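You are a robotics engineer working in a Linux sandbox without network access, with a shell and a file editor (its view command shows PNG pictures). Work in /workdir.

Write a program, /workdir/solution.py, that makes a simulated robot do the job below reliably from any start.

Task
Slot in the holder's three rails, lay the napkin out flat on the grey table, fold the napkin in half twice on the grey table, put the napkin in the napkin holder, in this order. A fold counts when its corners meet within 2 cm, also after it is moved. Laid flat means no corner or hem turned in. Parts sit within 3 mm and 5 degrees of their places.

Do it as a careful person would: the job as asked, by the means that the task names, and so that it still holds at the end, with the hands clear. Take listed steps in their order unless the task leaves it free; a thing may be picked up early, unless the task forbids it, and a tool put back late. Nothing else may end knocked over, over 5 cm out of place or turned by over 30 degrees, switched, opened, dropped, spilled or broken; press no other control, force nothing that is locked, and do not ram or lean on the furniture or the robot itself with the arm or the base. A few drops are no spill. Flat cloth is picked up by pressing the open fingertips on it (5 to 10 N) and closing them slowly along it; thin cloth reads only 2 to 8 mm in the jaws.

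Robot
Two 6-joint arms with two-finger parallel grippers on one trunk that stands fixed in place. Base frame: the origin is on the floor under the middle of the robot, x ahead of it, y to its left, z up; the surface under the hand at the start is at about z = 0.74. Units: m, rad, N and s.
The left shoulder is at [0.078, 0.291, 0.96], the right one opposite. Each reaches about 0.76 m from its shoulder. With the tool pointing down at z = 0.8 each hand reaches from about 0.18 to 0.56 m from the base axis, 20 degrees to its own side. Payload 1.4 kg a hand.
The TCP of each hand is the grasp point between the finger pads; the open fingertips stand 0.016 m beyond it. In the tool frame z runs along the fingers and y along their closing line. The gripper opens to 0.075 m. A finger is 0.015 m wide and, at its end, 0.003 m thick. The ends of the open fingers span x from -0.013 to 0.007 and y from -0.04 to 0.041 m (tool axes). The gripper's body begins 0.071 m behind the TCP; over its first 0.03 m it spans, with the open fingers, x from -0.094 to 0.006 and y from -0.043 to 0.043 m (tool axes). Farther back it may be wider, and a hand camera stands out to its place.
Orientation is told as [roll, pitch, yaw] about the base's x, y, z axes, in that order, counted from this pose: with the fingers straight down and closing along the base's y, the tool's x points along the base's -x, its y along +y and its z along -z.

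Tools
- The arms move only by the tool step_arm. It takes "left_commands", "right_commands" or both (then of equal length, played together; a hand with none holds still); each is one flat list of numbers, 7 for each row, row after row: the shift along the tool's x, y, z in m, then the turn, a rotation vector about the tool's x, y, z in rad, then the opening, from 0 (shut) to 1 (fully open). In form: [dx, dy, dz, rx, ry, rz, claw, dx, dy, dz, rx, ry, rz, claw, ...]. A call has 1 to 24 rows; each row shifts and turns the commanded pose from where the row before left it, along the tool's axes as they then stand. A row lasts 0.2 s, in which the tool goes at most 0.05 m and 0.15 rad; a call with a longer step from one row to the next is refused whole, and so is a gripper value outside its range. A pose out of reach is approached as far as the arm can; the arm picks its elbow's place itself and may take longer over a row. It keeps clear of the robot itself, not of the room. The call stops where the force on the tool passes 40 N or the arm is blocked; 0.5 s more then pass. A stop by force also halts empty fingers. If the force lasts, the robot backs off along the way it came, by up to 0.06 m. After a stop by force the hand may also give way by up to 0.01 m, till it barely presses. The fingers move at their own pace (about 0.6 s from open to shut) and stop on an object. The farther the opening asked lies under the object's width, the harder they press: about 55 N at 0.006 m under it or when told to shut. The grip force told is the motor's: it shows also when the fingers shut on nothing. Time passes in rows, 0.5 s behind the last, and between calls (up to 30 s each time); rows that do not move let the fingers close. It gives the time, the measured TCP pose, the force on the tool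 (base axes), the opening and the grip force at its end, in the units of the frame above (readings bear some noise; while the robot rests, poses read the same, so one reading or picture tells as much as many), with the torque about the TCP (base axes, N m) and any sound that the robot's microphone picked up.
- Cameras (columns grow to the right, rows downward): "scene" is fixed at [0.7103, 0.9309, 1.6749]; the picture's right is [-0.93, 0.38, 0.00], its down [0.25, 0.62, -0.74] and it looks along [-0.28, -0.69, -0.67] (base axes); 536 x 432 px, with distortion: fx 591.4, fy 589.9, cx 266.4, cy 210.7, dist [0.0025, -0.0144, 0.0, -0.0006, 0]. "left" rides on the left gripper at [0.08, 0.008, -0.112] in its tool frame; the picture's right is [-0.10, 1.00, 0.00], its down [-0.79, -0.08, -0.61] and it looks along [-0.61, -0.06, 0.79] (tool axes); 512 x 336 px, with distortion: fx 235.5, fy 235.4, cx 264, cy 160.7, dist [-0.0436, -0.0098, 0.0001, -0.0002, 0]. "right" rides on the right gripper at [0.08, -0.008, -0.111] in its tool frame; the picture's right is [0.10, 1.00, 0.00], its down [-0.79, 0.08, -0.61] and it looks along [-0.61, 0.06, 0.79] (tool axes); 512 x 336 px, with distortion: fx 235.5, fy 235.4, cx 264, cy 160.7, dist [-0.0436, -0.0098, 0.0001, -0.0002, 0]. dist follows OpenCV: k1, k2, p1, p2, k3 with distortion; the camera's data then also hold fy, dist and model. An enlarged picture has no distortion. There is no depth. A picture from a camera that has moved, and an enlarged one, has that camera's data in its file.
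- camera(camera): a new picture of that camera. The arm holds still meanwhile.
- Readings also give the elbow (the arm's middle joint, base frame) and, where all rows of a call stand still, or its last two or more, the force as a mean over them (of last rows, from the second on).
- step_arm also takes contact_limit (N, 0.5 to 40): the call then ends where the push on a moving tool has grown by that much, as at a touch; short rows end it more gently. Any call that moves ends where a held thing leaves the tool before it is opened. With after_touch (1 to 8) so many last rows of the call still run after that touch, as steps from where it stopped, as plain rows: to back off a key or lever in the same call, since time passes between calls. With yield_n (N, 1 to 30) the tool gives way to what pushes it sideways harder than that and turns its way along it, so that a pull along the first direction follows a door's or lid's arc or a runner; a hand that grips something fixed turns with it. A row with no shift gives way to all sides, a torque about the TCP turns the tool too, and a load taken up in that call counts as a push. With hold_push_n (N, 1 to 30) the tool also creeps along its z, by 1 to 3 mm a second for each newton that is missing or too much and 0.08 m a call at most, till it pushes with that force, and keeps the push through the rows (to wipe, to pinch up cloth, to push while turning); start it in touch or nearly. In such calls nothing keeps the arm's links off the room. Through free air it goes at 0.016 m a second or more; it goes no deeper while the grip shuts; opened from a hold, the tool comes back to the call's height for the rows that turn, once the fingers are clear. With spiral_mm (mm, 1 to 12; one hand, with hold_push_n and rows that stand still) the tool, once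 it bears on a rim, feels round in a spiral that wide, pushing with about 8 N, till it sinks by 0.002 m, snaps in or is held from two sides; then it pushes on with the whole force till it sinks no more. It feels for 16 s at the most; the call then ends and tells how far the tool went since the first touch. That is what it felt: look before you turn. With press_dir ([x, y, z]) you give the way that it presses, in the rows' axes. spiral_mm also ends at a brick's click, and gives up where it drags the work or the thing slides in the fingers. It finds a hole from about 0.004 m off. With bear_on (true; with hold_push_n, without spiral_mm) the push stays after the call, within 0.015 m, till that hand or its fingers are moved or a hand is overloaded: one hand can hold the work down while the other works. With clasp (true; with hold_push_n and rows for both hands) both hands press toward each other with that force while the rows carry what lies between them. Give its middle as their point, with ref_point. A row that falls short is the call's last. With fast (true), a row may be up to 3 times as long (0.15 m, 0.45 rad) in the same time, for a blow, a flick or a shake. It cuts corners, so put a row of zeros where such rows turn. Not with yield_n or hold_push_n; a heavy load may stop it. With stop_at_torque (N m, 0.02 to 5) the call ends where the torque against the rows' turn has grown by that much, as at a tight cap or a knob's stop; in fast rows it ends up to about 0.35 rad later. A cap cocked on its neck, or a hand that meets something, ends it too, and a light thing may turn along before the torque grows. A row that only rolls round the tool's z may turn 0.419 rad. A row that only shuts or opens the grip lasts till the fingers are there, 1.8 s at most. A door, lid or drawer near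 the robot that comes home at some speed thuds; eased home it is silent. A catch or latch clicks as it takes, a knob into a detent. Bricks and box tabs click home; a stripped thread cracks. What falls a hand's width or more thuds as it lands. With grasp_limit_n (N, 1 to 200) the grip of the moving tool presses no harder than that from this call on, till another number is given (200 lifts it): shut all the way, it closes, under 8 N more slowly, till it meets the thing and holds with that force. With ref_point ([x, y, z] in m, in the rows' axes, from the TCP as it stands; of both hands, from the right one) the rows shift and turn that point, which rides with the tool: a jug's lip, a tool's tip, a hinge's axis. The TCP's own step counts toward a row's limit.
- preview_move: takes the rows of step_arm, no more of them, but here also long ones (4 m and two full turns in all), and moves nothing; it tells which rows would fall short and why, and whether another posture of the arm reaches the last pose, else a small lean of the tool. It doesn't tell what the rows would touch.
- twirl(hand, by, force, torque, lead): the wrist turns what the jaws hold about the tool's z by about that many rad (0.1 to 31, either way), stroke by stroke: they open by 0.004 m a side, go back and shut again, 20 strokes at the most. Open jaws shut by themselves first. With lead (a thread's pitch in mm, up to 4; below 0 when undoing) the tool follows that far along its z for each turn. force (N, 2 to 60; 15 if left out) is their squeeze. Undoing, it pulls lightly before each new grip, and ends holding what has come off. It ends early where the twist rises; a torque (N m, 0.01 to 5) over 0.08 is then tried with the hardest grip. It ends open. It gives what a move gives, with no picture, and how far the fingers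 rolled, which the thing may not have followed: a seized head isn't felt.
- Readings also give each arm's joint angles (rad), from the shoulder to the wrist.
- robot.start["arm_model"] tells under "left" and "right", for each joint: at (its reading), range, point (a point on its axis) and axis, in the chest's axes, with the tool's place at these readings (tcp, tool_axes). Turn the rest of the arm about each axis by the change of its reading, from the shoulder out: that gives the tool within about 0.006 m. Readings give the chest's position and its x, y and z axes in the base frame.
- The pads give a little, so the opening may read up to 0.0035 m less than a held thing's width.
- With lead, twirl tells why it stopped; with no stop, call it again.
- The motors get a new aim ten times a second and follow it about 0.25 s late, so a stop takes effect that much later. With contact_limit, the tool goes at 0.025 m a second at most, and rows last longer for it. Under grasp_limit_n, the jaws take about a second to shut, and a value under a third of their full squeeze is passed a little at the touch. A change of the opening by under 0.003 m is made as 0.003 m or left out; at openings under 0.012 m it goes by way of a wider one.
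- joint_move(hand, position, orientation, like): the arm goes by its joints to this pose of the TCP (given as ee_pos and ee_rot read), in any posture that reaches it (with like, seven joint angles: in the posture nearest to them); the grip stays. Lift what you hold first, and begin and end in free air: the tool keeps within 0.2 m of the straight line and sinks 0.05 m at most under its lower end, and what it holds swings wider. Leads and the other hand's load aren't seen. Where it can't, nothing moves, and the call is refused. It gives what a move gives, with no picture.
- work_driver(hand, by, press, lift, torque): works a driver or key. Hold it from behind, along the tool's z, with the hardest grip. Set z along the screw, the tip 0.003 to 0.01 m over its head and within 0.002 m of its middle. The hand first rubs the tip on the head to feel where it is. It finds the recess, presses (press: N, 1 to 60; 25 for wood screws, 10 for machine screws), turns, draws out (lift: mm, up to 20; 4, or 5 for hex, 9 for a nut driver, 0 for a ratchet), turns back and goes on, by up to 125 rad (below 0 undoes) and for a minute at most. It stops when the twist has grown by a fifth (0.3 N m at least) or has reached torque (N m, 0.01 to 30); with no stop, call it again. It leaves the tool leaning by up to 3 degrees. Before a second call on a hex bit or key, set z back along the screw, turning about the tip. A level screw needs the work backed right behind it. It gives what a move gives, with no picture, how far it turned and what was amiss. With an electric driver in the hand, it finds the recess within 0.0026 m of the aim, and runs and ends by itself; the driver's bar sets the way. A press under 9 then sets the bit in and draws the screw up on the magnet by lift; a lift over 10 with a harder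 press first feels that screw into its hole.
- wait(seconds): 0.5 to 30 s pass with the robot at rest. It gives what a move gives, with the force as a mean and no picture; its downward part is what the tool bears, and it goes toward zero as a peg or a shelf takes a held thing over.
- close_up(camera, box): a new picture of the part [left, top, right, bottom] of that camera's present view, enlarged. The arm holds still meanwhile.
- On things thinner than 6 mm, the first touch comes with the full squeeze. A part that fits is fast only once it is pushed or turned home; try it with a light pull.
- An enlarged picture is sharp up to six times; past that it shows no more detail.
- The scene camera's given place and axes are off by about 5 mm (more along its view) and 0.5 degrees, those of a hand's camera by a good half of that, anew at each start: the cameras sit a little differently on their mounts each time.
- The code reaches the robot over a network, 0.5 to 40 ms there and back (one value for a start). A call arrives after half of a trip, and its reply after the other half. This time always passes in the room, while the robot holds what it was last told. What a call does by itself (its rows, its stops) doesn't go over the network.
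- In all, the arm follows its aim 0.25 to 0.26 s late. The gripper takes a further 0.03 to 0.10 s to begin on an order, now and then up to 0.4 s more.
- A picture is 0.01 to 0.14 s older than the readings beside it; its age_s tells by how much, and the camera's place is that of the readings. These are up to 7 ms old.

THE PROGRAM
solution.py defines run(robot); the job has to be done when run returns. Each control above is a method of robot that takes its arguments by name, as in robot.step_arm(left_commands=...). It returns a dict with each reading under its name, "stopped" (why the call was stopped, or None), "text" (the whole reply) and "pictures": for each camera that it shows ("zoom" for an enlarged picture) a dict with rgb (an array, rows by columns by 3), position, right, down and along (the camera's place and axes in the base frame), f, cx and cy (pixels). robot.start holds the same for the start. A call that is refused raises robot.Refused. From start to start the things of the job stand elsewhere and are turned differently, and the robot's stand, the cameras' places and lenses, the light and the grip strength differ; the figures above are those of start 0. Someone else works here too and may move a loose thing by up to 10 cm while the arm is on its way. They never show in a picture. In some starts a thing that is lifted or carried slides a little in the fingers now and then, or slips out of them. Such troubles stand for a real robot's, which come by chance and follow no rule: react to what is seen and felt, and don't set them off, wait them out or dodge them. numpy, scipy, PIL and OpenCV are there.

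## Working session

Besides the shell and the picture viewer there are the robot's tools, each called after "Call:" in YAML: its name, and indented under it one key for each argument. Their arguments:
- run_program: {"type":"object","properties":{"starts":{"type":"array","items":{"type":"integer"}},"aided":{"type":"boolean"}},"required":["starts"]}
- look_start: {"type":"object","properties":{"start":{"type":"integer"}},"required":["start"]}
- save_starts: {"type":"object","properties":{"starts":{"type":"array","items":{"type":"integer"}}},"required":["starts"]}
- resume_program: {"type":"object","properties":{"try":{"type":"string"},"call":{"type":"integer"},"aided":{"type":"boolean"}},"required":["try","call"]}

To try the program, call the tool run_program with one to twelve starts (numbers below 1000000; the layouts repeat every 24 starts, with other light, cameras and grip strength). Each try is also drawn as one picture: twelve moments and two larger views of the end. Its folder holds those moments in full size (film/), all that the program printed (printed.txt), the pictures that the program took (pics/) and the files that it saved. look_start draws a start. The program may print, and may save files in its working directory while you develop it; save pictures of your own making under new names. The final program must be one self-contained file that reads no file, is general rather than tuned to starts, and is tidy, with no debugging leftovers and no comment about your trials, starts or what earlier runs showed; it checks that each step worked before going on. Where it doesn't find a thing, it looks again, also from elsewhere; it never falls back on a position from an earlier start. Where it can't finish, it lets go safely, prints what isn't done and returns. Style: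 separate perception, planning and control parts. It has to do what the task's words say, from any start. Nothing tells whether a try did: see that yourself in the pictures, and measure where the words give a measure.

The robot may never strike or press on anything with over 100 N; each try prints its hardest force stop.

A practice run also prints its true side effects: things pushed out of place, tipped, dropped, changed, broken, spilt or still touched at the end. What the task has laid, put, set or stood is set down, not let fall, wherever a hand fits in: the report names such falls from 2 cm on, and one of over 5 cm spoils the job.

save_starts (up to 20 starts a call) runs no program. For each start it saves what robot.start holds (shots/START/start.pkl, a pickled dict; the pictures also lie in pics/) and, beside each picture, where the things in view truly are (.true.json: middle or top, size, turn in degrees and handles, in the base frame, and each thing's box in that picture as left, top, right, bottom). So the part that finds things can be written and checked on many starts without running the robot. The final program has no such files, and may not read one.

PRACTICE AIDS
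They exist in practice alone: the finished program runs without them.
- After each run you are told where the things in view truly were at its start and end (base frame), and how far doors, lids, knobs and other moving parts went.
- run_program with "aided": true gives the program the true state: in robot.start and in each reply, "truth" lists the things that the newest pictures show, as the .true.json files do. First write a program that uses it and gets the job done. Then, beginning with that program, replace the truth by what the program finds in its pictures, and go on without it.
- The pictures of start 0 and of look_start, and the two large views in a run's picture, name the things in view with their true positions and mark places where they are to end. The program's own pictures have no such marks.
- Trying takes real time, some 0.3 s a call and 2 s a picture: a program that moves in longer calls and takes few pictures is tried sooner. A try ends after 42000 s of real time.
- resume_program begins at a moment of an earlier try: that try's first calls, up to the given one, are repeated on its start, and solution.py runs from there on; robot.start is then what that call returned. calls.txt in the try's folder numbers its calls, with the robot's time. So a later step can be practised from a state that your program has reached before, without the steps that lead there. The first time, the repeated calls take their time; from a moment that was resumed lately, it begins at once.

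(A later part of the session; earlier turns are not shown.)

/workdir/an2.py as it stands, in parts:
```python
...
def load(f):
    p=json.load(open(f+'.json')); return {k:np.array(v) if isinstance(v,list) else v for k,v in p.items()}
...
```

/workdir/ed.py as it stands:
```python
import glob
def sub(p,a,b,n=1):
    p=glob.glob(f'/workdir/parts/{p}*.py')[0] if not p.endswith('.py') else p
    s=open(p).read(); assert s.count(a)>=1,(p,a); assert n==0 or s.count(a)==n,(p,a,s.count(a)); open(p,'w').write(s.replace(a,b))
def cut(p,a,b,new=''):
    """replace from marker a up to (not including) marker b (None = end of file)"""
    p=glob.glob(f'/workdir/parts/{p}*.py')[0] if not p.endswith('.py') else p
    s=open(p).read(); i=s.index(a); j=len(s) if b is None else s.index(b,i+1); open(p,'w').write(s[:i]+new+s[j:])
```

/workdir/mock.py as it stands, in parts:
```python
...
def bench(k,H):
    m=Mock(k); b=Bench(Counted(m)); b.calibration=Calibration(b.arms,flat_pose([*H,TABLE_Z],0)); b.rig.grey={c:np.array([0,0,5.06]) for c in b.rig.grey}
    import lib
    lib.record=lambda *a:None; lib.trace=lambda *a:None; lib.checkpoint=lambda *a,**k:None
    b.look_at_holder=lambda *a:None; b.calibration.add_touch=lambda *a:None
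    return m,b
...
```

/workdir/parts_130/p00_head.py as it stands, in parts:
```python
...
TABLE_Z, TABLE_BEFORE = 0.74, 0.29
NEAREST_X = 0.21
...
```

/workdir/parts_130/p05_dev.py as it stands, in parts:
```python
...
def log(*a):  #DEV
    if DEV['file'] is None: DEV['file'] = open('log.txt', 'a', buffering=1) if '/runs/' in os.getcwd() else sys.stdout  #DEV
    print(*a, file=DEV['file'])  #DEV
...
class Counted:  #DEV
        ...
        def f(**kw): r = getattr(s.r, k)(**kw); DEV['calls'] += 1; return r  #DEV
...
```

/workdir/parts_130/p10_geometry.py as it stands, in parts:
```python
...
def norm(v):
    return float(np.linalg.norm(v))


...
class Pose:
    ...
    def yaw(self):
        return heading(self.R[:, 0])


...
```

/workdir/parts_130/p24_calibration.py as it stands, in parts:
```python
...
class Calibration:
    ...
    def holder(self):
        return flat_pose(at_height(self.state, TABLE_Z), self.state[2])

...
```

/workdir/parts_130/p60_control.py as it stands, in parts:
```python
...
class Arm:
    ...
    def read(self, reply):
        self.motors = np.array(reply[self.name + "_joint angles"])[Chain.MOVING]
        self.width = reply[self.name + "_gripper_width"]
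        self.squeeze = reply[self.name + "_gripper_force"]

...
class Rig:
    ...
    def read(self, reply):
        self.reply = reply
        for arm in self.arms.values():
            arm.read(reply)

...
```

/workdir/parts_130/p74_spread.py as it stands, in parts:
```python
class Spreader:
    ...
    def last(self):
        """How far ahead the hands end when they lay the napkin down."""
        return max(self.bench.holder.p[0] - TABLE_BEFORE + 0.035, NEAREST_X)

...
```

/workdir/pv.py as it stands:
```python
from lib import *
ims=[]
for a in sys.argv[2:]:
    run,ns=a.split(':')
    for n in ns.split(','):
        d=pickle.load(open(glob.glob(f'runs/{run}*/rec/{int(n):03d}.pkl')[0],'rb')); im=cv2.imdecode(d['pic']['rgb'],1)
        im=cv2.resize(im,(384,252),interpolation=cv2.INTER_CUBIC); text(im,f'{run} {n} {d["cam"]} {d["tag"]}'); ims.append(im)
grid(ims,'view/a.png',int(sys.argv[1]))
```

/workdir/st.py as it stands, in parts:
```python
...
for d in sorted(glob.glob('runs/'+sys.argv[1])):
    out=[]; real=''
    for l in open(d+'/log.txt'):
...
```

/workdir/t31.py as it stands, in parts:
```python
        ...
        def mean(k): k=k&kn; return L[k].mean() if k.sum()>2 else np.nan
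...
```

```bash
cd /workdir && python - <<'E'
from ed import *
sub('p74','''        """How far ahead the hands end when they lay the napkin down."""
        return max(self.bench.holder.p[0] - TABLE_BEFORE + 0.035, NEAREST_X)''','''        """How far ahead the hands end when they lay the napkin down: over the table, and with room to lean aside."""
        return max(self.bench.holder.p[0] - TABLE_BEFORE + 0.035, NEAREST_X + 0.03)''')
E
cat > t114.py <<'E'
import glob,re,ast,collections,numpy as np
g=lambda s:np.array(ast.literal_eval(re.search(r'\[\[.*\]\]',s)[0]),float)
rows=[]
for run in sorted(glob.glob('runs/1[123][0-9]_*')):
    if int(run[5:8])<122: continue
    try: T=open(run+'/log.txt').read()
    except: continue
    parts=re.split(r'\nAREA ',T)[1:]
    for k,(p,n) in enumerate(zip(parts,parts[1:])):
        if ' U:' not in p or '\nCATCH' not in p: continue
        A,B=p.split('\nCATCH'); B,C=(B.split('\nAPEX')+[''])[:2]
        w=lambda s:([round(1e4*float(x)) for x in re.findall(r"widths \{'\w+': ([\d.e-]+)",s)] or [0])[-1]
        sp=[round(1000*float(x)) for x in re.findall(r'HANG span (\S+)',p)]+[0,0]
        c=B.split()[0]; a=(C.split() or [''])[0]; area=float(n[:4])
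        o='cnone' if c=='none' else 'cfail' if not C else 'anone' if len(a)<2 else 'afail' if '\nTOW' in p else 'ok' if area>=.6 else 'small'
        pics=re.findall(r'pic (\d+) (?:scene z-hang|right glance-right)',p)
        rows.append(dict(run=run[5:],k=k,w1=w(A),w2=w(B),w3=w(C),s1=sp[0],s2=sp[1],c=c,a=a,o=o,area=area,pics=pics,n1=A.count(' U:'),u=re.findall(r' U:(\S)',A)[-1]))
import pickle; pickle.dump(rows,open('unf.pkl','wb'))
def tab(name,f,rs=rows):
    S=collections.defaultdict(collections.Counter)
    for r in rs: S[f(r)][r['o']]+=1
    print(name)
    for k in sorted(S): print('  ',k,sum(S[k].values()),dict(S[k].most_common()))
tab('w1',lambda r:int(np.digitize(r['w1'],[20,24,30,40])))
tab('u',lambda r:('corner' if r['u'] in '0123' else 'near' if r['u'] in 'abcd' else 'edge',r['n1'],r['w1']<24))
R=[r for r in rows if r['s1']]
tab('w2',lambda r:int(np.digitize(r['w2'],[20,24,30,40])),R)
tab('s1',lambda r:int(np.digitize(r['s1'],[220,260,300,340])),R)
R=[r for r in rows if r['s2']]
tab('w3',lambda r:int(np.digitize(r['w3'],[20,24,30,40])),R)
tab('s2',lambda r:int(np.digitize(r['s2'],[220,250,280,310,340])),R)
E
python t114.py
```

```text
w1
   0 110 {'ok': 45, 'small': 42, 'anone': 10, 'cnone': 7, 'cfail': 4, 'afail': 2}
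   1 83 {'ok': 37, 'small': 18, 'cnone': 10, 'anone': 10, 'cfail': 5, 'afail': 3}
   2 9 {'small': 3, 'cnone': 3, 'ok': 1, 'cfail': 1, 'anone': 1}
   3 4 {'cnone': 2, 'anone': 1, 'small': 1}
   4 4 {'small': 3, 'cfail': 1}
u
   ('corner', 1, False) 2 {'small': 1, 'cfail': 1}
   ('corner', 1, True) 13 {'ok': 4, 'anone': 4, 'small': 3, 'cfail': 2}
   ('corner', 2, False) 7 {'small': 5, 'cfail': 1, 'cnone': 1}
   ('corner', 2, True) 22 {'ok': 11, 'small': 5, 'afail': 2, 'anone': 2, 'cnone': 1, 'cfail': 1}
   ('edge', 1, False) 1 {'ok': 1}
   ('edge', 1, True) 93 {'ok': 45, 'small': 25, 'cnone': 10, 'anone': 7, 'cfail': 4, 'afail': 2}
   ('edge', 2, False) 3 {'cnone': 3}
   ('edge', 2, True) 4 {'small': 2, 'cnone': 1, 'ok': 1}
   ('near', 1, False) 1 {'anone': 1}
   ('near', 1, True) 53 {'small': 24, 'ok': 18, 'anone': 5, 'cnone': 3, 'cfail': 2, 'afail': 1}
   ('near', 2, False) 3 {'anone': 1, 'cnone': 1, 'small': 1}
   ('near', 2, True) 8 {'ok': 3, 'cnone': 2, 'anone': 2, 'small': 1}
w2
   0 92 {'ok': 56, 'small': 19, 'anone': 11, 'afail': 3, 'cfail': 3}
   1 39 {'small': 20, 'ok': 15, 'anone': 4}
   2 26 {'small': 15, 'ok': 7, 'anone': 3, 'afail': 1}
   3 12 {'small': 8, 'anone': 3, 'ok': 1}
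   4 11 {'small': 5, 'ok': 4, 'anone': 1, 'afail': 1}
s1
   0 11 {'small': 6, 'anone': 5}
   1 28 {'small': 15, 'anone': 6, 'ok': 5, 'cfail': 1, 'afail': 1}
   2 43 {'small': 20, 'ok': 14, 'anone': 7, 'cfail': 1, 'afail': 1}
   3 62 {'ok': 36, 'small': 21, 'anone': 3, 'afail': 1, 'cfail': 1}
   4 36 {'ok': 28, 'small': 5, 'afail': 2, 'anone': 1}
w3
   0 103 {'ok': 63, 'small': 38, 'afail': 2}
   1 37 {'small': 20, 'ok': 17}
   2 8 {'small': 6, 'ok': 2}
   3 2 {'small': 2}
   4 2 {'ok': 1, 'small': 1}
s2
   0 26 {'small': 21, 'ok': 5}
   1 16 {'ok': 11, 'small': 4, 'afail': 1}
   2 52 {'ok': 29, 'small': 23}
   3 45 {'ok': 29, 'small': 15, 'afail': 1}
   4 11 {'ok': 9, 'small': 2}
   5 2 {'small': 2}
```

```bash
cd /workdir && sed -i "s#^    out=\[\]; real=''#    if not glob.glob(d+'/log.txt'): continue\n    out=[]; real=''#" st.py && python st.py '1[12][0-9]*' | awk '{n=$1+0; if (n>=170 && (n%24==10 || n%24==7) && n!=199 && n!=247 && n!=250) print}' | cut -c1-620; cat mock2.py | head -70
```

```text
175:  >.34 | T*:3c >.85 | COMB >.99 | FLAT@414 pinchLR FOLD1 True >.26 | t10/12 t11/12 FOLD2 True SLIDE >.26 | SLIDE >.26 | SLIDE >.26 | SLIDE >.26 | >.25 | h6/7 h10/7 DONE [943]
178:  >.33 | Tf*:-c >.25 | SLIDE >.25 | Tn:0- >.34 | Tf*:31 >.22 | Tfn*:a1 !body >.24 | SLIDE >.23 | Tf*:3b >.25 | Tfn*:ac >.19 | T:a TOW >.17 | SLIDE >.17 | SLIDE >.18 | T:b- >.26 | Tf:-0 >.26 | Tn:20 !body >.29 | T:-a !body TAKE >.29 | SLIDE >.3 | Tn:2d >.33 | Tf*:13 >.38 | Tf:20 >.39 | SLIDE >.39 | Tfn:23 !body >.49 | Tf:b0 >.66 | COMB >.97 | >.87 | COMB >.92 | >.92 | COMB >.98 | >.89 | COMB >.96 | FLAT@2789 pinchLR FOLD1 True >.26 | FOLD2 False >.26 | Tn:2- >.48 | Tfn:b- >.38 | Tf*:2- watchdog [3298]
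226:  HALT a rail was not found [207]
319:  >.34 | U:a cd TOW >.32 | U:b c2 a1d >.33 | U:- cb a1c !other TAKE TOW >.29 | U:2 cd TAKE TOW >.32 | U:- c2 a23 !other >.53 | COMB !other >.75 | T*:23 >.67 | COMB >.77 | SLIDE >.73 | T:c3 >.71 | COMB !other >.8 | SLIDE >.83 | >.82 | COMB >.0 | sh-4 >.0 | FLAT@2832 sk1 pinchLR FOLD1 True f5/6 watchdog [2993]
322:  >.33 | U:d c1 a2- >.29 | U:- cnone TOW >.28 | U:- U:b cc a32 >.41 | U:- cd !body a3 TOW >.3 | U:- c3 a32 >.82 | COMB >.97 | sh-4 >.99 | FLAT@2016 sk2 pinchLR FOLD1 True FOLD2 False >.49 | U:- U:0 c2 a21 >.29 | U:- cb a0c >.32 | U:3 c1 watchdog [3000]
343:  >.34 | U:- c0 TAKE TOW >.35 | U:a c2 a23 >.61 | T:2d >.35 | U:2 c0 a0 TOW >.29 | U:3 U:1 c0 a0d >.69 | COMB >.95 | >.95 | FLAT@2000 sk3 pinchLR FOLD1 True f43/48 FOLD2 False >.51 | U:- ca a03 >.68 | COMB >.97 | >.95 | COMB >.98 | sh-5 >.0 | Tf*:23 >.8 | COMB >.99 | FLAT@2880 sk1 pinchLR FOLD1 True watchdog [2998]
346:  >.33 | U:d cb a12 >.64 | COMB >.98 | >.95 | SLIDE-SQUARE >.96 | FLAT@777 sk1 pinchLR FOLD1 True f31/30 FOLD2 False >.51 | U:d c2 a23 >.75 | COMB >.98 | FLAT@1525 sk6 pinchLR FOLD1 True f27/25 FOLD2 False >.5 | U:- c0 a0 TOW >.25 | U:- U:1 c3 a32 TOW >.26 | U:- cnone TOW >.24 | U:a c2 a23 >.33 | U:- c1 a21 >.75 | COMB watchdog [2998]
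367:  >.34 | U:- c1 a1d !joint >.67 | COMB >.88 | SLIDE-SQUARE >.9 | >.9 | COMB >.98 | FLAT@1094 sk0 pinchLR FOLD1 True watchdog [2988]
370:  >.33 | U:c c0 a01 !joint >.46 | U:b c0 a0- !other !joint !other TAKE TOW >.29 | U:2 c3 a3- >.37 | U:d c1 a10 !joint >.47 | U:- c2 a2 TOW >.24 | U:- U:- cnone TOW >.2 | U:d cnone TOW >.17 | U:a c0 a0 TOW >.26 | U:c watchdog [2999]
from mock import *
import lib
for H in eval(sys.argv[1]):
    m,b=bench(0,H); f=Folder(b); b.rest(b.arms); lib.DEV['judge']=lambda *a:True
    lib.cloth_across=lambda *a:np.array([-.01,.01]); lib.outer_corner=lambda *a:None; pass
    sl=f.hands.slide
    def slide(spots,motion): r=sl(spots,motion); m.poly=motion@m.poly; return r
    f.hands.slide=slide
    def wrapm(name,half,get=lambda r,*a:r):
        o=getattr(f,name)
        def g(*a): r=o(*a); m.poly=rect(get(r,*a),half); print(H,name,round(m.t),round(m.mingap,3),round(m.minstand,3)); m.mingap=m.minstand=1; return r
        setattr(f,name,g)
    wrapm('turn_hem',QUARTERED); wrapm('tow_in',QUARTERED); wrapm('lay',HALVED,lambda *a:half_place(b.holder))
    fr=flat_pose(Spreader(b).place(.44,0),0); m.poly=rect(fr,SPREAD)
    s=f.halve(b.check_sheet(fr,SPREAD)); s=f.quarter(s); print(f.put_in_holder(s))
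```

```bash
cd /workdir && for r in 128_start322 130_start395; do echo == $r; awk '/^FOLD1 True/{f=1} f{print} /^FOLD2/{if(f) exit}' runs/$r/log.txt | grep -vE "^NAPKIN|CHECKPOINT" | sed -E 's/ real=[0-9]+//; s/ rot=\[[^]]*\]//; s/ lag=\[[^]]*\]//; s/ +/ /g' | cut -c1-170 | tail -32; done
```

```text
== 128_start322
FOLD1 True
 t=847.2 l n=6 tip=[ 331.6 -163.8 768.8] miss=[-2.5 -5.2 7.9] F=[6.2, -9.2, -2.0] w=0.0014 gf=57.1 
 t=847.9 l n=1 tip=[ 329.8 -168.3 776.1] miss=[-0.7 -0.6 0.6] F=[2.0, 0.2, -1.8] w=0.0014 gf=56.3 
 t=851.4 r n=12 tip=[ 367.4 -248.2 807.8] miss=[1.8 1.4 1.2] F=[2.2, -0.7, -3.7] w=0.0408 gf=0.1 
 pic 117 right before
 pic 118 scene z-before
HEM before 0.0014 0.0408 [[-6, -15, 1], [324, -19, 11], [339, -18, 1], [43, 6, 13], [16, -142, 36], [90, -190, 68]]
 t=852.7 r n=4 tip=[ 367.7 -226.9 765.3] miss=[4.6 1.4 1.6] F=[-0.2, -2.3, 1.9] w=0.0408 gf=0.0 
 t=853.5 r n=1 tip=[ 372.3 -225.1 766.8] miss=[ 0.1 -0.4 0.1] F=[-2.5, 1.3, 2.3] w=0.0408 gf=0.1 
 t=855.0 r n=5 tip=[ 385.5 -190.7 767.5] miss=[ 2.9 1.8 -0.5] F=[2.6, -3.1, -3.5] w=0.0408 gf=0.0 
 t=859.9 l n=20 tip=[ 332.9 -100.7 826.9] miss=[ 0.9 -3.1 4.8] F=[5.6, -5.8, -2.1] w=0.0185 gf=0.1 
 t=861.5 r n=5 tip=[ 355.7 -172.2 767.4] miss=[ 3.2 1.7 -0.4] F=[2.7, -2.7, -4.3] w=0.0408 gf=0.0 
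 pic 119 right trace
 depth right -0.009910057065694578
 t=863.6 r n=8 tip=[ 348.5 -177.7 749.4] miss=[-1.7 3. 0.3] F=[-1.1, 1.9, 3.9] w=0.0 gf=44.4 
FOLD2 False
== 130_start395
FOLD1 True
 t=457.3 l n=11 tip=[ 331.4 -105.4 770.5] miss=[-2.2 -4.9 4.7] F=[3.9, -6.6, -1.8] w=0.0015 gf=53.6 
 t=458.1 l n=1 tip=[ 329.7 -110. 774.9] miss=[-0.5 -0.4 0.3] F=[5.4, -3.1, -1.7] w=0.0015 gf=54.0 
 t=461.0 r n=12 tip=[ 368.6 -186.4 807.2] miss=[ 0.6 -1. 1.7] F=[5.4, 0.1, -3.3] w=0.0398 gf=0.1 
 pic 76 right before
 pic 77 scene z-before
HEM before 0.0015 0.0398 [[-18, -1, 1], [315, 2, 1], [316, 0, 5], [-20, -19, 2], [17, -142, 35], [90, -187, 67]]
 t=462.4 r n=4 tip=[ 367.2 -163.5 766.7] miss=[ 5.1 -2.7 0.2] F=[0.4, -1.0, 3.2] w=0.0398 gf=0.1 
 t=463.1 r n=1 tip=[ 370.4 -164.8 765.4] miss=[ 1.9 -1.4 1.6] F=[-3.4, 2.0, 3.1] w=0.0398 gf=0.1 
 t=464.7 r n=5 tip=[ 388.8 -128. 767.1] miss=[-0.4 -1.6 -0.1] F=[-1.9, -1.1, 2.8] w=0.0398 gf=0.1 
 t=469.6 l n=20 tip=[335.3 -44.2 830. ] miss=[-1.4 -1. 0.2] F=[4.9, -4.9, 0.0] w=0.0177 gf=0.0 
 t=471.2 r n=5 tip=[ 355.8 -110.1 766.9] miss=[ 3.2 -1. 0.1] F=[2.7, -1.7, -4.3] w=0.0398 gf=0.1 
 pic 78 right trace
 depth right -0.02351033839024186
 t=473.5 r n=9 tip=[ 331.1 -106.9 747.3] miss=[ 4.2 -1.4 2.4] F=[-1.4, 0.7, 4.1] w=0.0 gf=42.1 
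FOLD2 False
```

```bash
cd /workdir && python - <<'E'
import glob,re,pickle
for r in pickle.load(open('unf.pkl','rb')):
    if r['o']=='cfail':
        p=re.split(r'\nAREA ',open(f"runs/{r['run']}/log.txt").read())[1:][r['k']].split('\nCATCH')[1].split('\nTOW')[0]
        print(r['run'],int(r['run'].split('start')[1].split('_')[0])%24,r['c'],'hover',re.findall(r'pic (\d+) left hover',p),'w',re.findall(r"widths \{'left': ([\d.e-]+)",p),'span',r['s1'],[t[:60] for t in re.findall(r'TEXT (.*)',p)][:2],re.findall(r'tip=(\[[^]]*\])',p)[1:2])
E
python t103.py | grep -E "_(346|343|322|319|367|391) "
```

```text
122_start220 4 - hover ['57', '58'] w ['0.0'] span 0 [] ['[ 446.  -117.9  746.1]']
123_start241 1 3 hover ['179'] w ['0.0014'] span 251 [] ['[366.1 -79.  749. ]']
123_start241 1 1 hover ['187', '188'] w ['0.0'] span 0 ['stopped in row 3 (left hand): the held thing left the tool; '] ['[409.4 -41.3 750. ]']
123_start247 7 1 hover ['49', '50'] w ['0.0'] span 0 [] ['[341.1 -53.  754.5]']
123_start253 13 3 hover ['139'] w ['0.0014'] span 321 ['stopped in row 4 (left hand): the held thing left the tool; '] ['[426.1 -50.  823.9]']
128_start319 7 d hover ['89'] w ['0.0012'] span 296 [] ['[ 252.8 -125.2  755.2]']
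128_start319 7 d hover ['123'] w [] span 0 [] ['[ 386.3 -134.2  826. ]']
128_start343 7 0 hover ['61', '62'] w ['0.0'] span 0 [] ['[ 434.9 -100.9  823.6]']
130_start384 0 a hover ['64', '65', '66'] w ['0.0', '0.0'] span 0 [] ['[ 452.9 -122.3  825.2]']
130_start389 5 3 hover ['148', '149'] w ['0.0'] span 0 [] ['[449.1 -91.9 823. ]']
130_start394 10 0 hover ['87', '88', '89'] w ['0.0', '0.0'] span 0 ['stopped in row 6 (left hand): the held thing left the tool; '] ['[ 296.8 -220.5  754.5]']
128_343 gap L13 R11 | took L36 R40 turn -2 -2 yaw12 z[0 0 0 4] top9 n1 19, 19 [1.1, 1.8]
128_319 gap L6 R21 | took L39 R40 turn 2 3 yaw3 z[0 3 0 0] top6 n1 19, 19 [0.8, 2.0]
130_391 gap L17 R21 | took L36 R66 turn -3 -6 yaw0 z[0 0 0 4] top10 n1 21, 18 [0.3, 2.3]
128_346 gap L26 R37 | took L39 R58 turn -9 -12 yaw-8 z[ 7 0 13 0] top14 n1 15, 18 [1.1, 1.2]
128_343 gap L46 R13 | took L50 R34 turn 6 7 yaw-16 z[19 0 0 10] top20 n1 19, 19 [-0.9, -0.1]
128_322 gap L48 R18 | took L47 R41 turn 5 6 yaw-14 z[0 0 0 9] top10 n1 14, 18 [0.0, -1.6]
129_367 gap L31 R50 | took L57 R40 turn -10 -11 yaw5 z[0 0 0 0] top7 n1 19, 19 [3.0, 3.9]
128_346 gap L29 R54 | took L47 R42 turn -6 -9 yaw1 z[ 0 0 19 0] top20 n1 15, 18 [-0.2, -0.7]
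```

```bash
cd /workdir && cat > t115.py <<'E'
import glob,re,ast,numpy as np,pickle
H={0:(.54,.255),1:(.54,.305),2:(.54,.205),3:(.49,.305),4:(.54,.205),5:(.54,.205),6:(.49,.105),7:(.44,.205),8:(.49,.155),9:(.54,.205),10:(.44,.155),11:(.54,.255),12:(.54,.255),13:(.49,.155),14:(.49,.305),15:(.54,.155),16:(.49,.205),17:(.49,.255),18:(.54,.205),19:(.49,.205),20:(.54,.205),21:(.54,.155),22:(.49,.205),23:(.49,.155)}
rows=[]
g=lambda s:np.array(ast.literal_eval(re.search(r'\[\[.*\]\]',s)[0]),float)
for run in sorted(glob.glob('runs/1[123][0-9]_*')):
    if int(run[5:8])<120: continue
    try: L=open(run+'/log.txt').read().splitlines()
    except: continue
    h=H[int(run.split('start')[1].split('_')[0])%24]
    for i,l in enumerate(L):
        if l.startswith('NAPKIN z-pinched'):
            js=[k for k in range(i) if L[k].startswith('NAPKIN check1')]; nxt=[x for x in L[i:i+40] if x.startswith(('NAPKIN z-laid','X laid'))]
            if not js or not nxt: continue
            j=js[-1]; p=g(l); f=g(L[j]); e=g(nxt[0])[:4]; o=np.argsort(f[:,1]); R=sorted(o[:2],key=lambda k:f[k,0]); Lf=sorted(o[2:],key=lambda k:f[k,0])
            d=lambda c,s:np.linalg.norm(c[s[0]]-c[s[1]]); yaw=lambda c,s:np.arctan2(*(c[s[1]]-c[s[0]])[1::-1])
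            F=[x for x in L[j:i] if x.startswith('FOLD {')]
            if len(F)>1: continue
            P=ast.literal_eval(re.sub(r'np.float64','',F[0][5:]))
            rows.append(dict(run=run[5:],h=h,gap=(d(e,Lf),d(e,R)),turn=50*(yaw(p,Lf)-yaw(f,Lf)+yaw(p,R)-yaw(f,R)),yaw=50*(yaw(f,R)+yaw(f,Lf)),P=P,mv=(p-f)[Lf+R,:2].astype(int),off=[np.array(P[a][:2])*1000-f[s,:2].mean(0) for a,s in(('left',Lf),('right',R))],pic=L[i-1].split()[1]))
pickle.dump(rows,open('pin.pkl','wb'))
for x in (.44,.49,.54):
    r=[q for q in rows if q['h'][0]==x]; print(x,len(r),'gap>19',np.mean([max(q['gap'])>19 for q in r]).round(2),'|turn|',np.mean([abs(q['turn']) for q in r]).round(1))
for lo,hi in ((0,3),(3,6),(6,10),(10,30)):
    r=[q for q in rows if lo<=abs(q['yaw'])<hi]; print('yaw',lo,len(r),'gap>19',np.mean([max(q['gap'])>19 for q in r]).round(2),'|turn|',np.mean([abs(q['turn']) for q in r]).round(1))
for q in sorted(rows,key=lambda q:-abs(q['turn']))[:22]: print(q['run'][:4]+q['run'][9:],q['pic'],q['h'],np.round(q['gap']),'turn',round(q['turn']),'yaw',round(q['yaw']),q['P']['left'][:2]+q['P']['left'][3:5],q['P']['right'][3:5],str(q['mv'].tolist()).replace(' ',''),np.round(q['off']).ravel().astype(int))
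E
python t115.py
```

```text
0.44 12 gap>19 0.75 |turn| 4.7
0.49 33 gap>19 0.36 |turn| 1.5
0.54 44 gap>19 0.27 |turn| 1.4
yaw 0 30 gap>19 0.3 |turn| 1.8
yaw 3 27 gap>19 0.3 |turn| 1.9
yaw 6 22 gap>19 0.45 |turn| 1.5
yaw 10 10 gap>19 0.6 |turn| 3.3
128_346 109 (0.44, 0.155) [26. 37.] turn -11 yaw -7 [0.416, -0.033, -1.59, 0.2] [-1.59, 0.3] [[31,12],[-11,-12],[15,13],[-47,-14]] [ -6 -11  -4  14]
129_367 82 (0.44, 0.205) [31. 50.] turn -10 yaw 5 [0.421, 0.043, -1.56, 0.2] [-1.56, 0.3] [[44,20],[-13,-9],[9,18],[-31,-15]] [  4 -22 -11  10]
128_346 77 (0.44, 0.155) [29. 54.] turn -8 yaw 4 [0.375, -0.019, -1.47, 0.2] [-1.47, 0.3] [[28,16],[-18,-5],[7,11],[-36,-13]] [ -2 -15 -12  10]
130_388 106 (0.54, 0.205) [23. 13.] turn 7 yaw -1 [0.448, -0.008, -1.59, 0.2] [-1.59, 0.3] [[33,7],[-70,21],[19,0],[-14,25]] [ -4 -12  -6  20]
128_343 127 (0.44, 0.205) [46. 13.] turn 7 yaw -14 [0.447, -0.007, -1.69, 0.2] [-1.69, 0.3] [[17,-3],[-31,20],[26,-14],[-5,11]] [  4  -6 -12  13]
130_385 166 (0.54, 0.305) [13. 24.] turn -6 yaw 5 [0.439, 0.017, -1.5, 0.2] [-1.5, 0.3] [[17,4],[-17,-12],[13,4],[-39,-20]] [ -1 -15  -4  19]
122_228 230 (0.54, 0.255) [15. 25.] turn 6 yaw 2 [0.444, -0.006, -1.57, 0.2] [-1.57, 0.3] [[14,-5],[-37,8],[41,-10],[-18,8]] [ 10 -32  13  12]
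129_363 76 (0.49, 0.305) [23.  9.] turn 6 yaw -18 [0.451, 0.002, -1.75, 0.2] [-1.75, 0.3] [[20,-1],[-45,27],[20,-3],[-11,19]] [-10 -20  -9  14]
128_322 115 (0.44, 0.155) [48. 18.] turn 5 yaw -12 [0.418, -0.038, -1.64, 0.2] [-1.64, 0.3] [[13,-3],[-33,16],[23,-7],[-16,15]] [ -4 -12   4  20]
130_391 93 (0.44, 0.205) [17. 21.] turn -5 yaw -1 [0.409, 0.009, -1.6, 0.2] [-1.6, 0.3] [[20,2],[-16,-7],[15,3],[-51,-14]] [  2 -20 -12  12]
122_238 105 (0.49, 0.205) [37. 11.] turn 5 yaw 11 [0.412, 0.005, -1.46, 0.2] [-1.46, 0.3] [[14,0],[-39,7],[23,-1],[-16,9]] [ 14 -23   4  10]
130_389 179 (0.54, 0.205) [ 7. 11.] turn -4 yaw -6 [0.451, -0.0, -1.61, 0.2] [-1.61, 0.3] [[19,1],[-19,-7],[14,1],[-34,-10]] [  3 -19   0  14]
123_247 219 (0.44, 0.205) [13. 14.] turn 4 yaw -7 [0.453, 0.015, -1.65, 0.2] [-1.65, 0.3] [[15,-5],[-20,8],[37,-14],[-9,3]] [ -1 -16  -4  11]
121_203 71 (0.54, 0.255) [24. 21.] turn -3 yaw 1 [0.453, 0.001, -1.54, 0.2] [-1.54, 0.3] [[21,3],[-14,-8],[19,-2],[-38,-10]] [ 18 -26  -2  14]
122_238 200 (0.49, 0.205) [30. 11.] turn 3 yaw 10 [0.412, -0.001, -1.47, 0.2] [-1.47, 0.3] [[36,6],[-32,7],[27,3],[-12,8]] [ 14 -22   8  13]
122_217 159 (0.54, 0.305) [26. 19.] turn 3 yaw 1 [0.45, -0.005, -1.56, 0.2] [-1.56, 0.3] [[17,-3],[-20,8],[25,-8],[-13,-3]] [ -4 -10   1  18]
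123_255 121 (0.54, 0.155) [6. 2.] turn -3 yaw -17 [0.467, -0.041, -1.69, 0.3] [-1.69, 0.3] [[25,1],[-10,0],[18,0],[-20,-4]] [ -2 -15   8  20]
129_360 101 (0.54, 0.255) [ 4. 13.] turn 3 yaw -1 [0.434, 0.012, -1.55, 0.2] [-1.55, 0.3] [[16,1],[-17,14],[22,-8],[-18,-5]] [  0 -20   3  11]
128_319 197 (0.44, 0.205) [ 6. 21.] turn 3 yaw 4 [0.404, 0.004, -1.55, 0.2] [-1.55, 0.3] [[19,-3],[-20,1],[28,-7],[-12,1]] [  2 -20 -18  10]
128_318 128 (0.49, 0.105) [12. 11.] turn 2 yaw -3 [0.395, -0.103, -1.6, 0.2] [-1.6, 0.3] [[18,-3],[-21,7],[22,-4],[-14,3]] [  0 -25  -4  10]
130_390 101 (0.49, 0.105) [ 5. 13.] turn 2 yaw 11 [0.374, -0.101, -1.46, 0.2] [-1.46, 0.3] [[17,0],[-18,2],[24,-3],[-25,0]] [  4 -24  -1  11]
129_376 71 (0.49, 0.205) [5. 9.] turn 2 yaw 3 [0.405, 0.015, -1.53, 0.2] [-1.53, 0.3] [[18,-2],[-21,2],[26,-6],[-15,2]] [  2 -26  -6  12]
```

```bash
cd /workdir && python - <<'E'
import pickle,numpy as np,re
rows=pickle.load(open('pin.pkl','rb'))
for q in rows:
    T=open(f"runs/{q['run']}/log.txt").read().split(f"pic {q['pic']} scene")[0]; q['n']=sum(len(re.findall(r"': 0\.00[1-9]",l)) for l in T.splitlines() if l.startswith('  widths {')); q['chk']=re.findall(r'pic (\d+) scene z-check',T)[-1]; q['folds']=T.count('\nFOLD1')
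for lo,hi in ((0,4),(4,7),(7,10),(10,14),(14,20),(20,99)):
    for near in (0,1):
        r=[q for q in rows if lo<=q['n']<hi and (q['h'][0]<.45)==near]
        if r: print('pinches',lo,'near',near,len(r),'gap>19',np.mean([max(q['gap'])>19 for q in r]).round(2),'|turn|',np.mean([abs(q['turn']) for q in r]).round(1))
for k in (0,1,2):
    r=[q for q in rows if min(q['folds'],2)==k]; print('folds',k,len(r),np.mean([max(q['gap'])>19 for q in r]).round(2))
print(' '.join(f"{q['run']}:{q['chk']},{q['pic']}" for q in sorted(rows,key=lambda q:-abs(q['turn']))[:10]),file=open('/tmp/args','w'))
E
python pv.py 4 $(cat /tmp/args)
```

```text
pinches 4 near 0 28 gap>19 0.25 |turn| 1.2
pinches 4 near 1 2 gap>19 1.0 |turn| 8.9
pinches 7 near 0 16 gap>19 0.12 |turn| 1.7
pinches 7 near 1 2 gap>19 0.5 |turn| 6.2
pinches 10 near 0 16 gap>19 0.31 |turn| 1.3
pinches 10 near 1 1 gap>19 1.0 |turn| 4.8
pinches 14 near 0 12 gap>19 0.75 |turn| 2.1
pinches 14 near 1 5 gap>19 1.0 |turn| 3.0
pinches 20 near 0 5 gap>19 0.2 |turn| 1.2
pinches 20 near 1 2 gap>19 0.0 |turn| 3.2
folds 0 65 0.37
folds 1 23 0.39
folds 2 1 0.0
```

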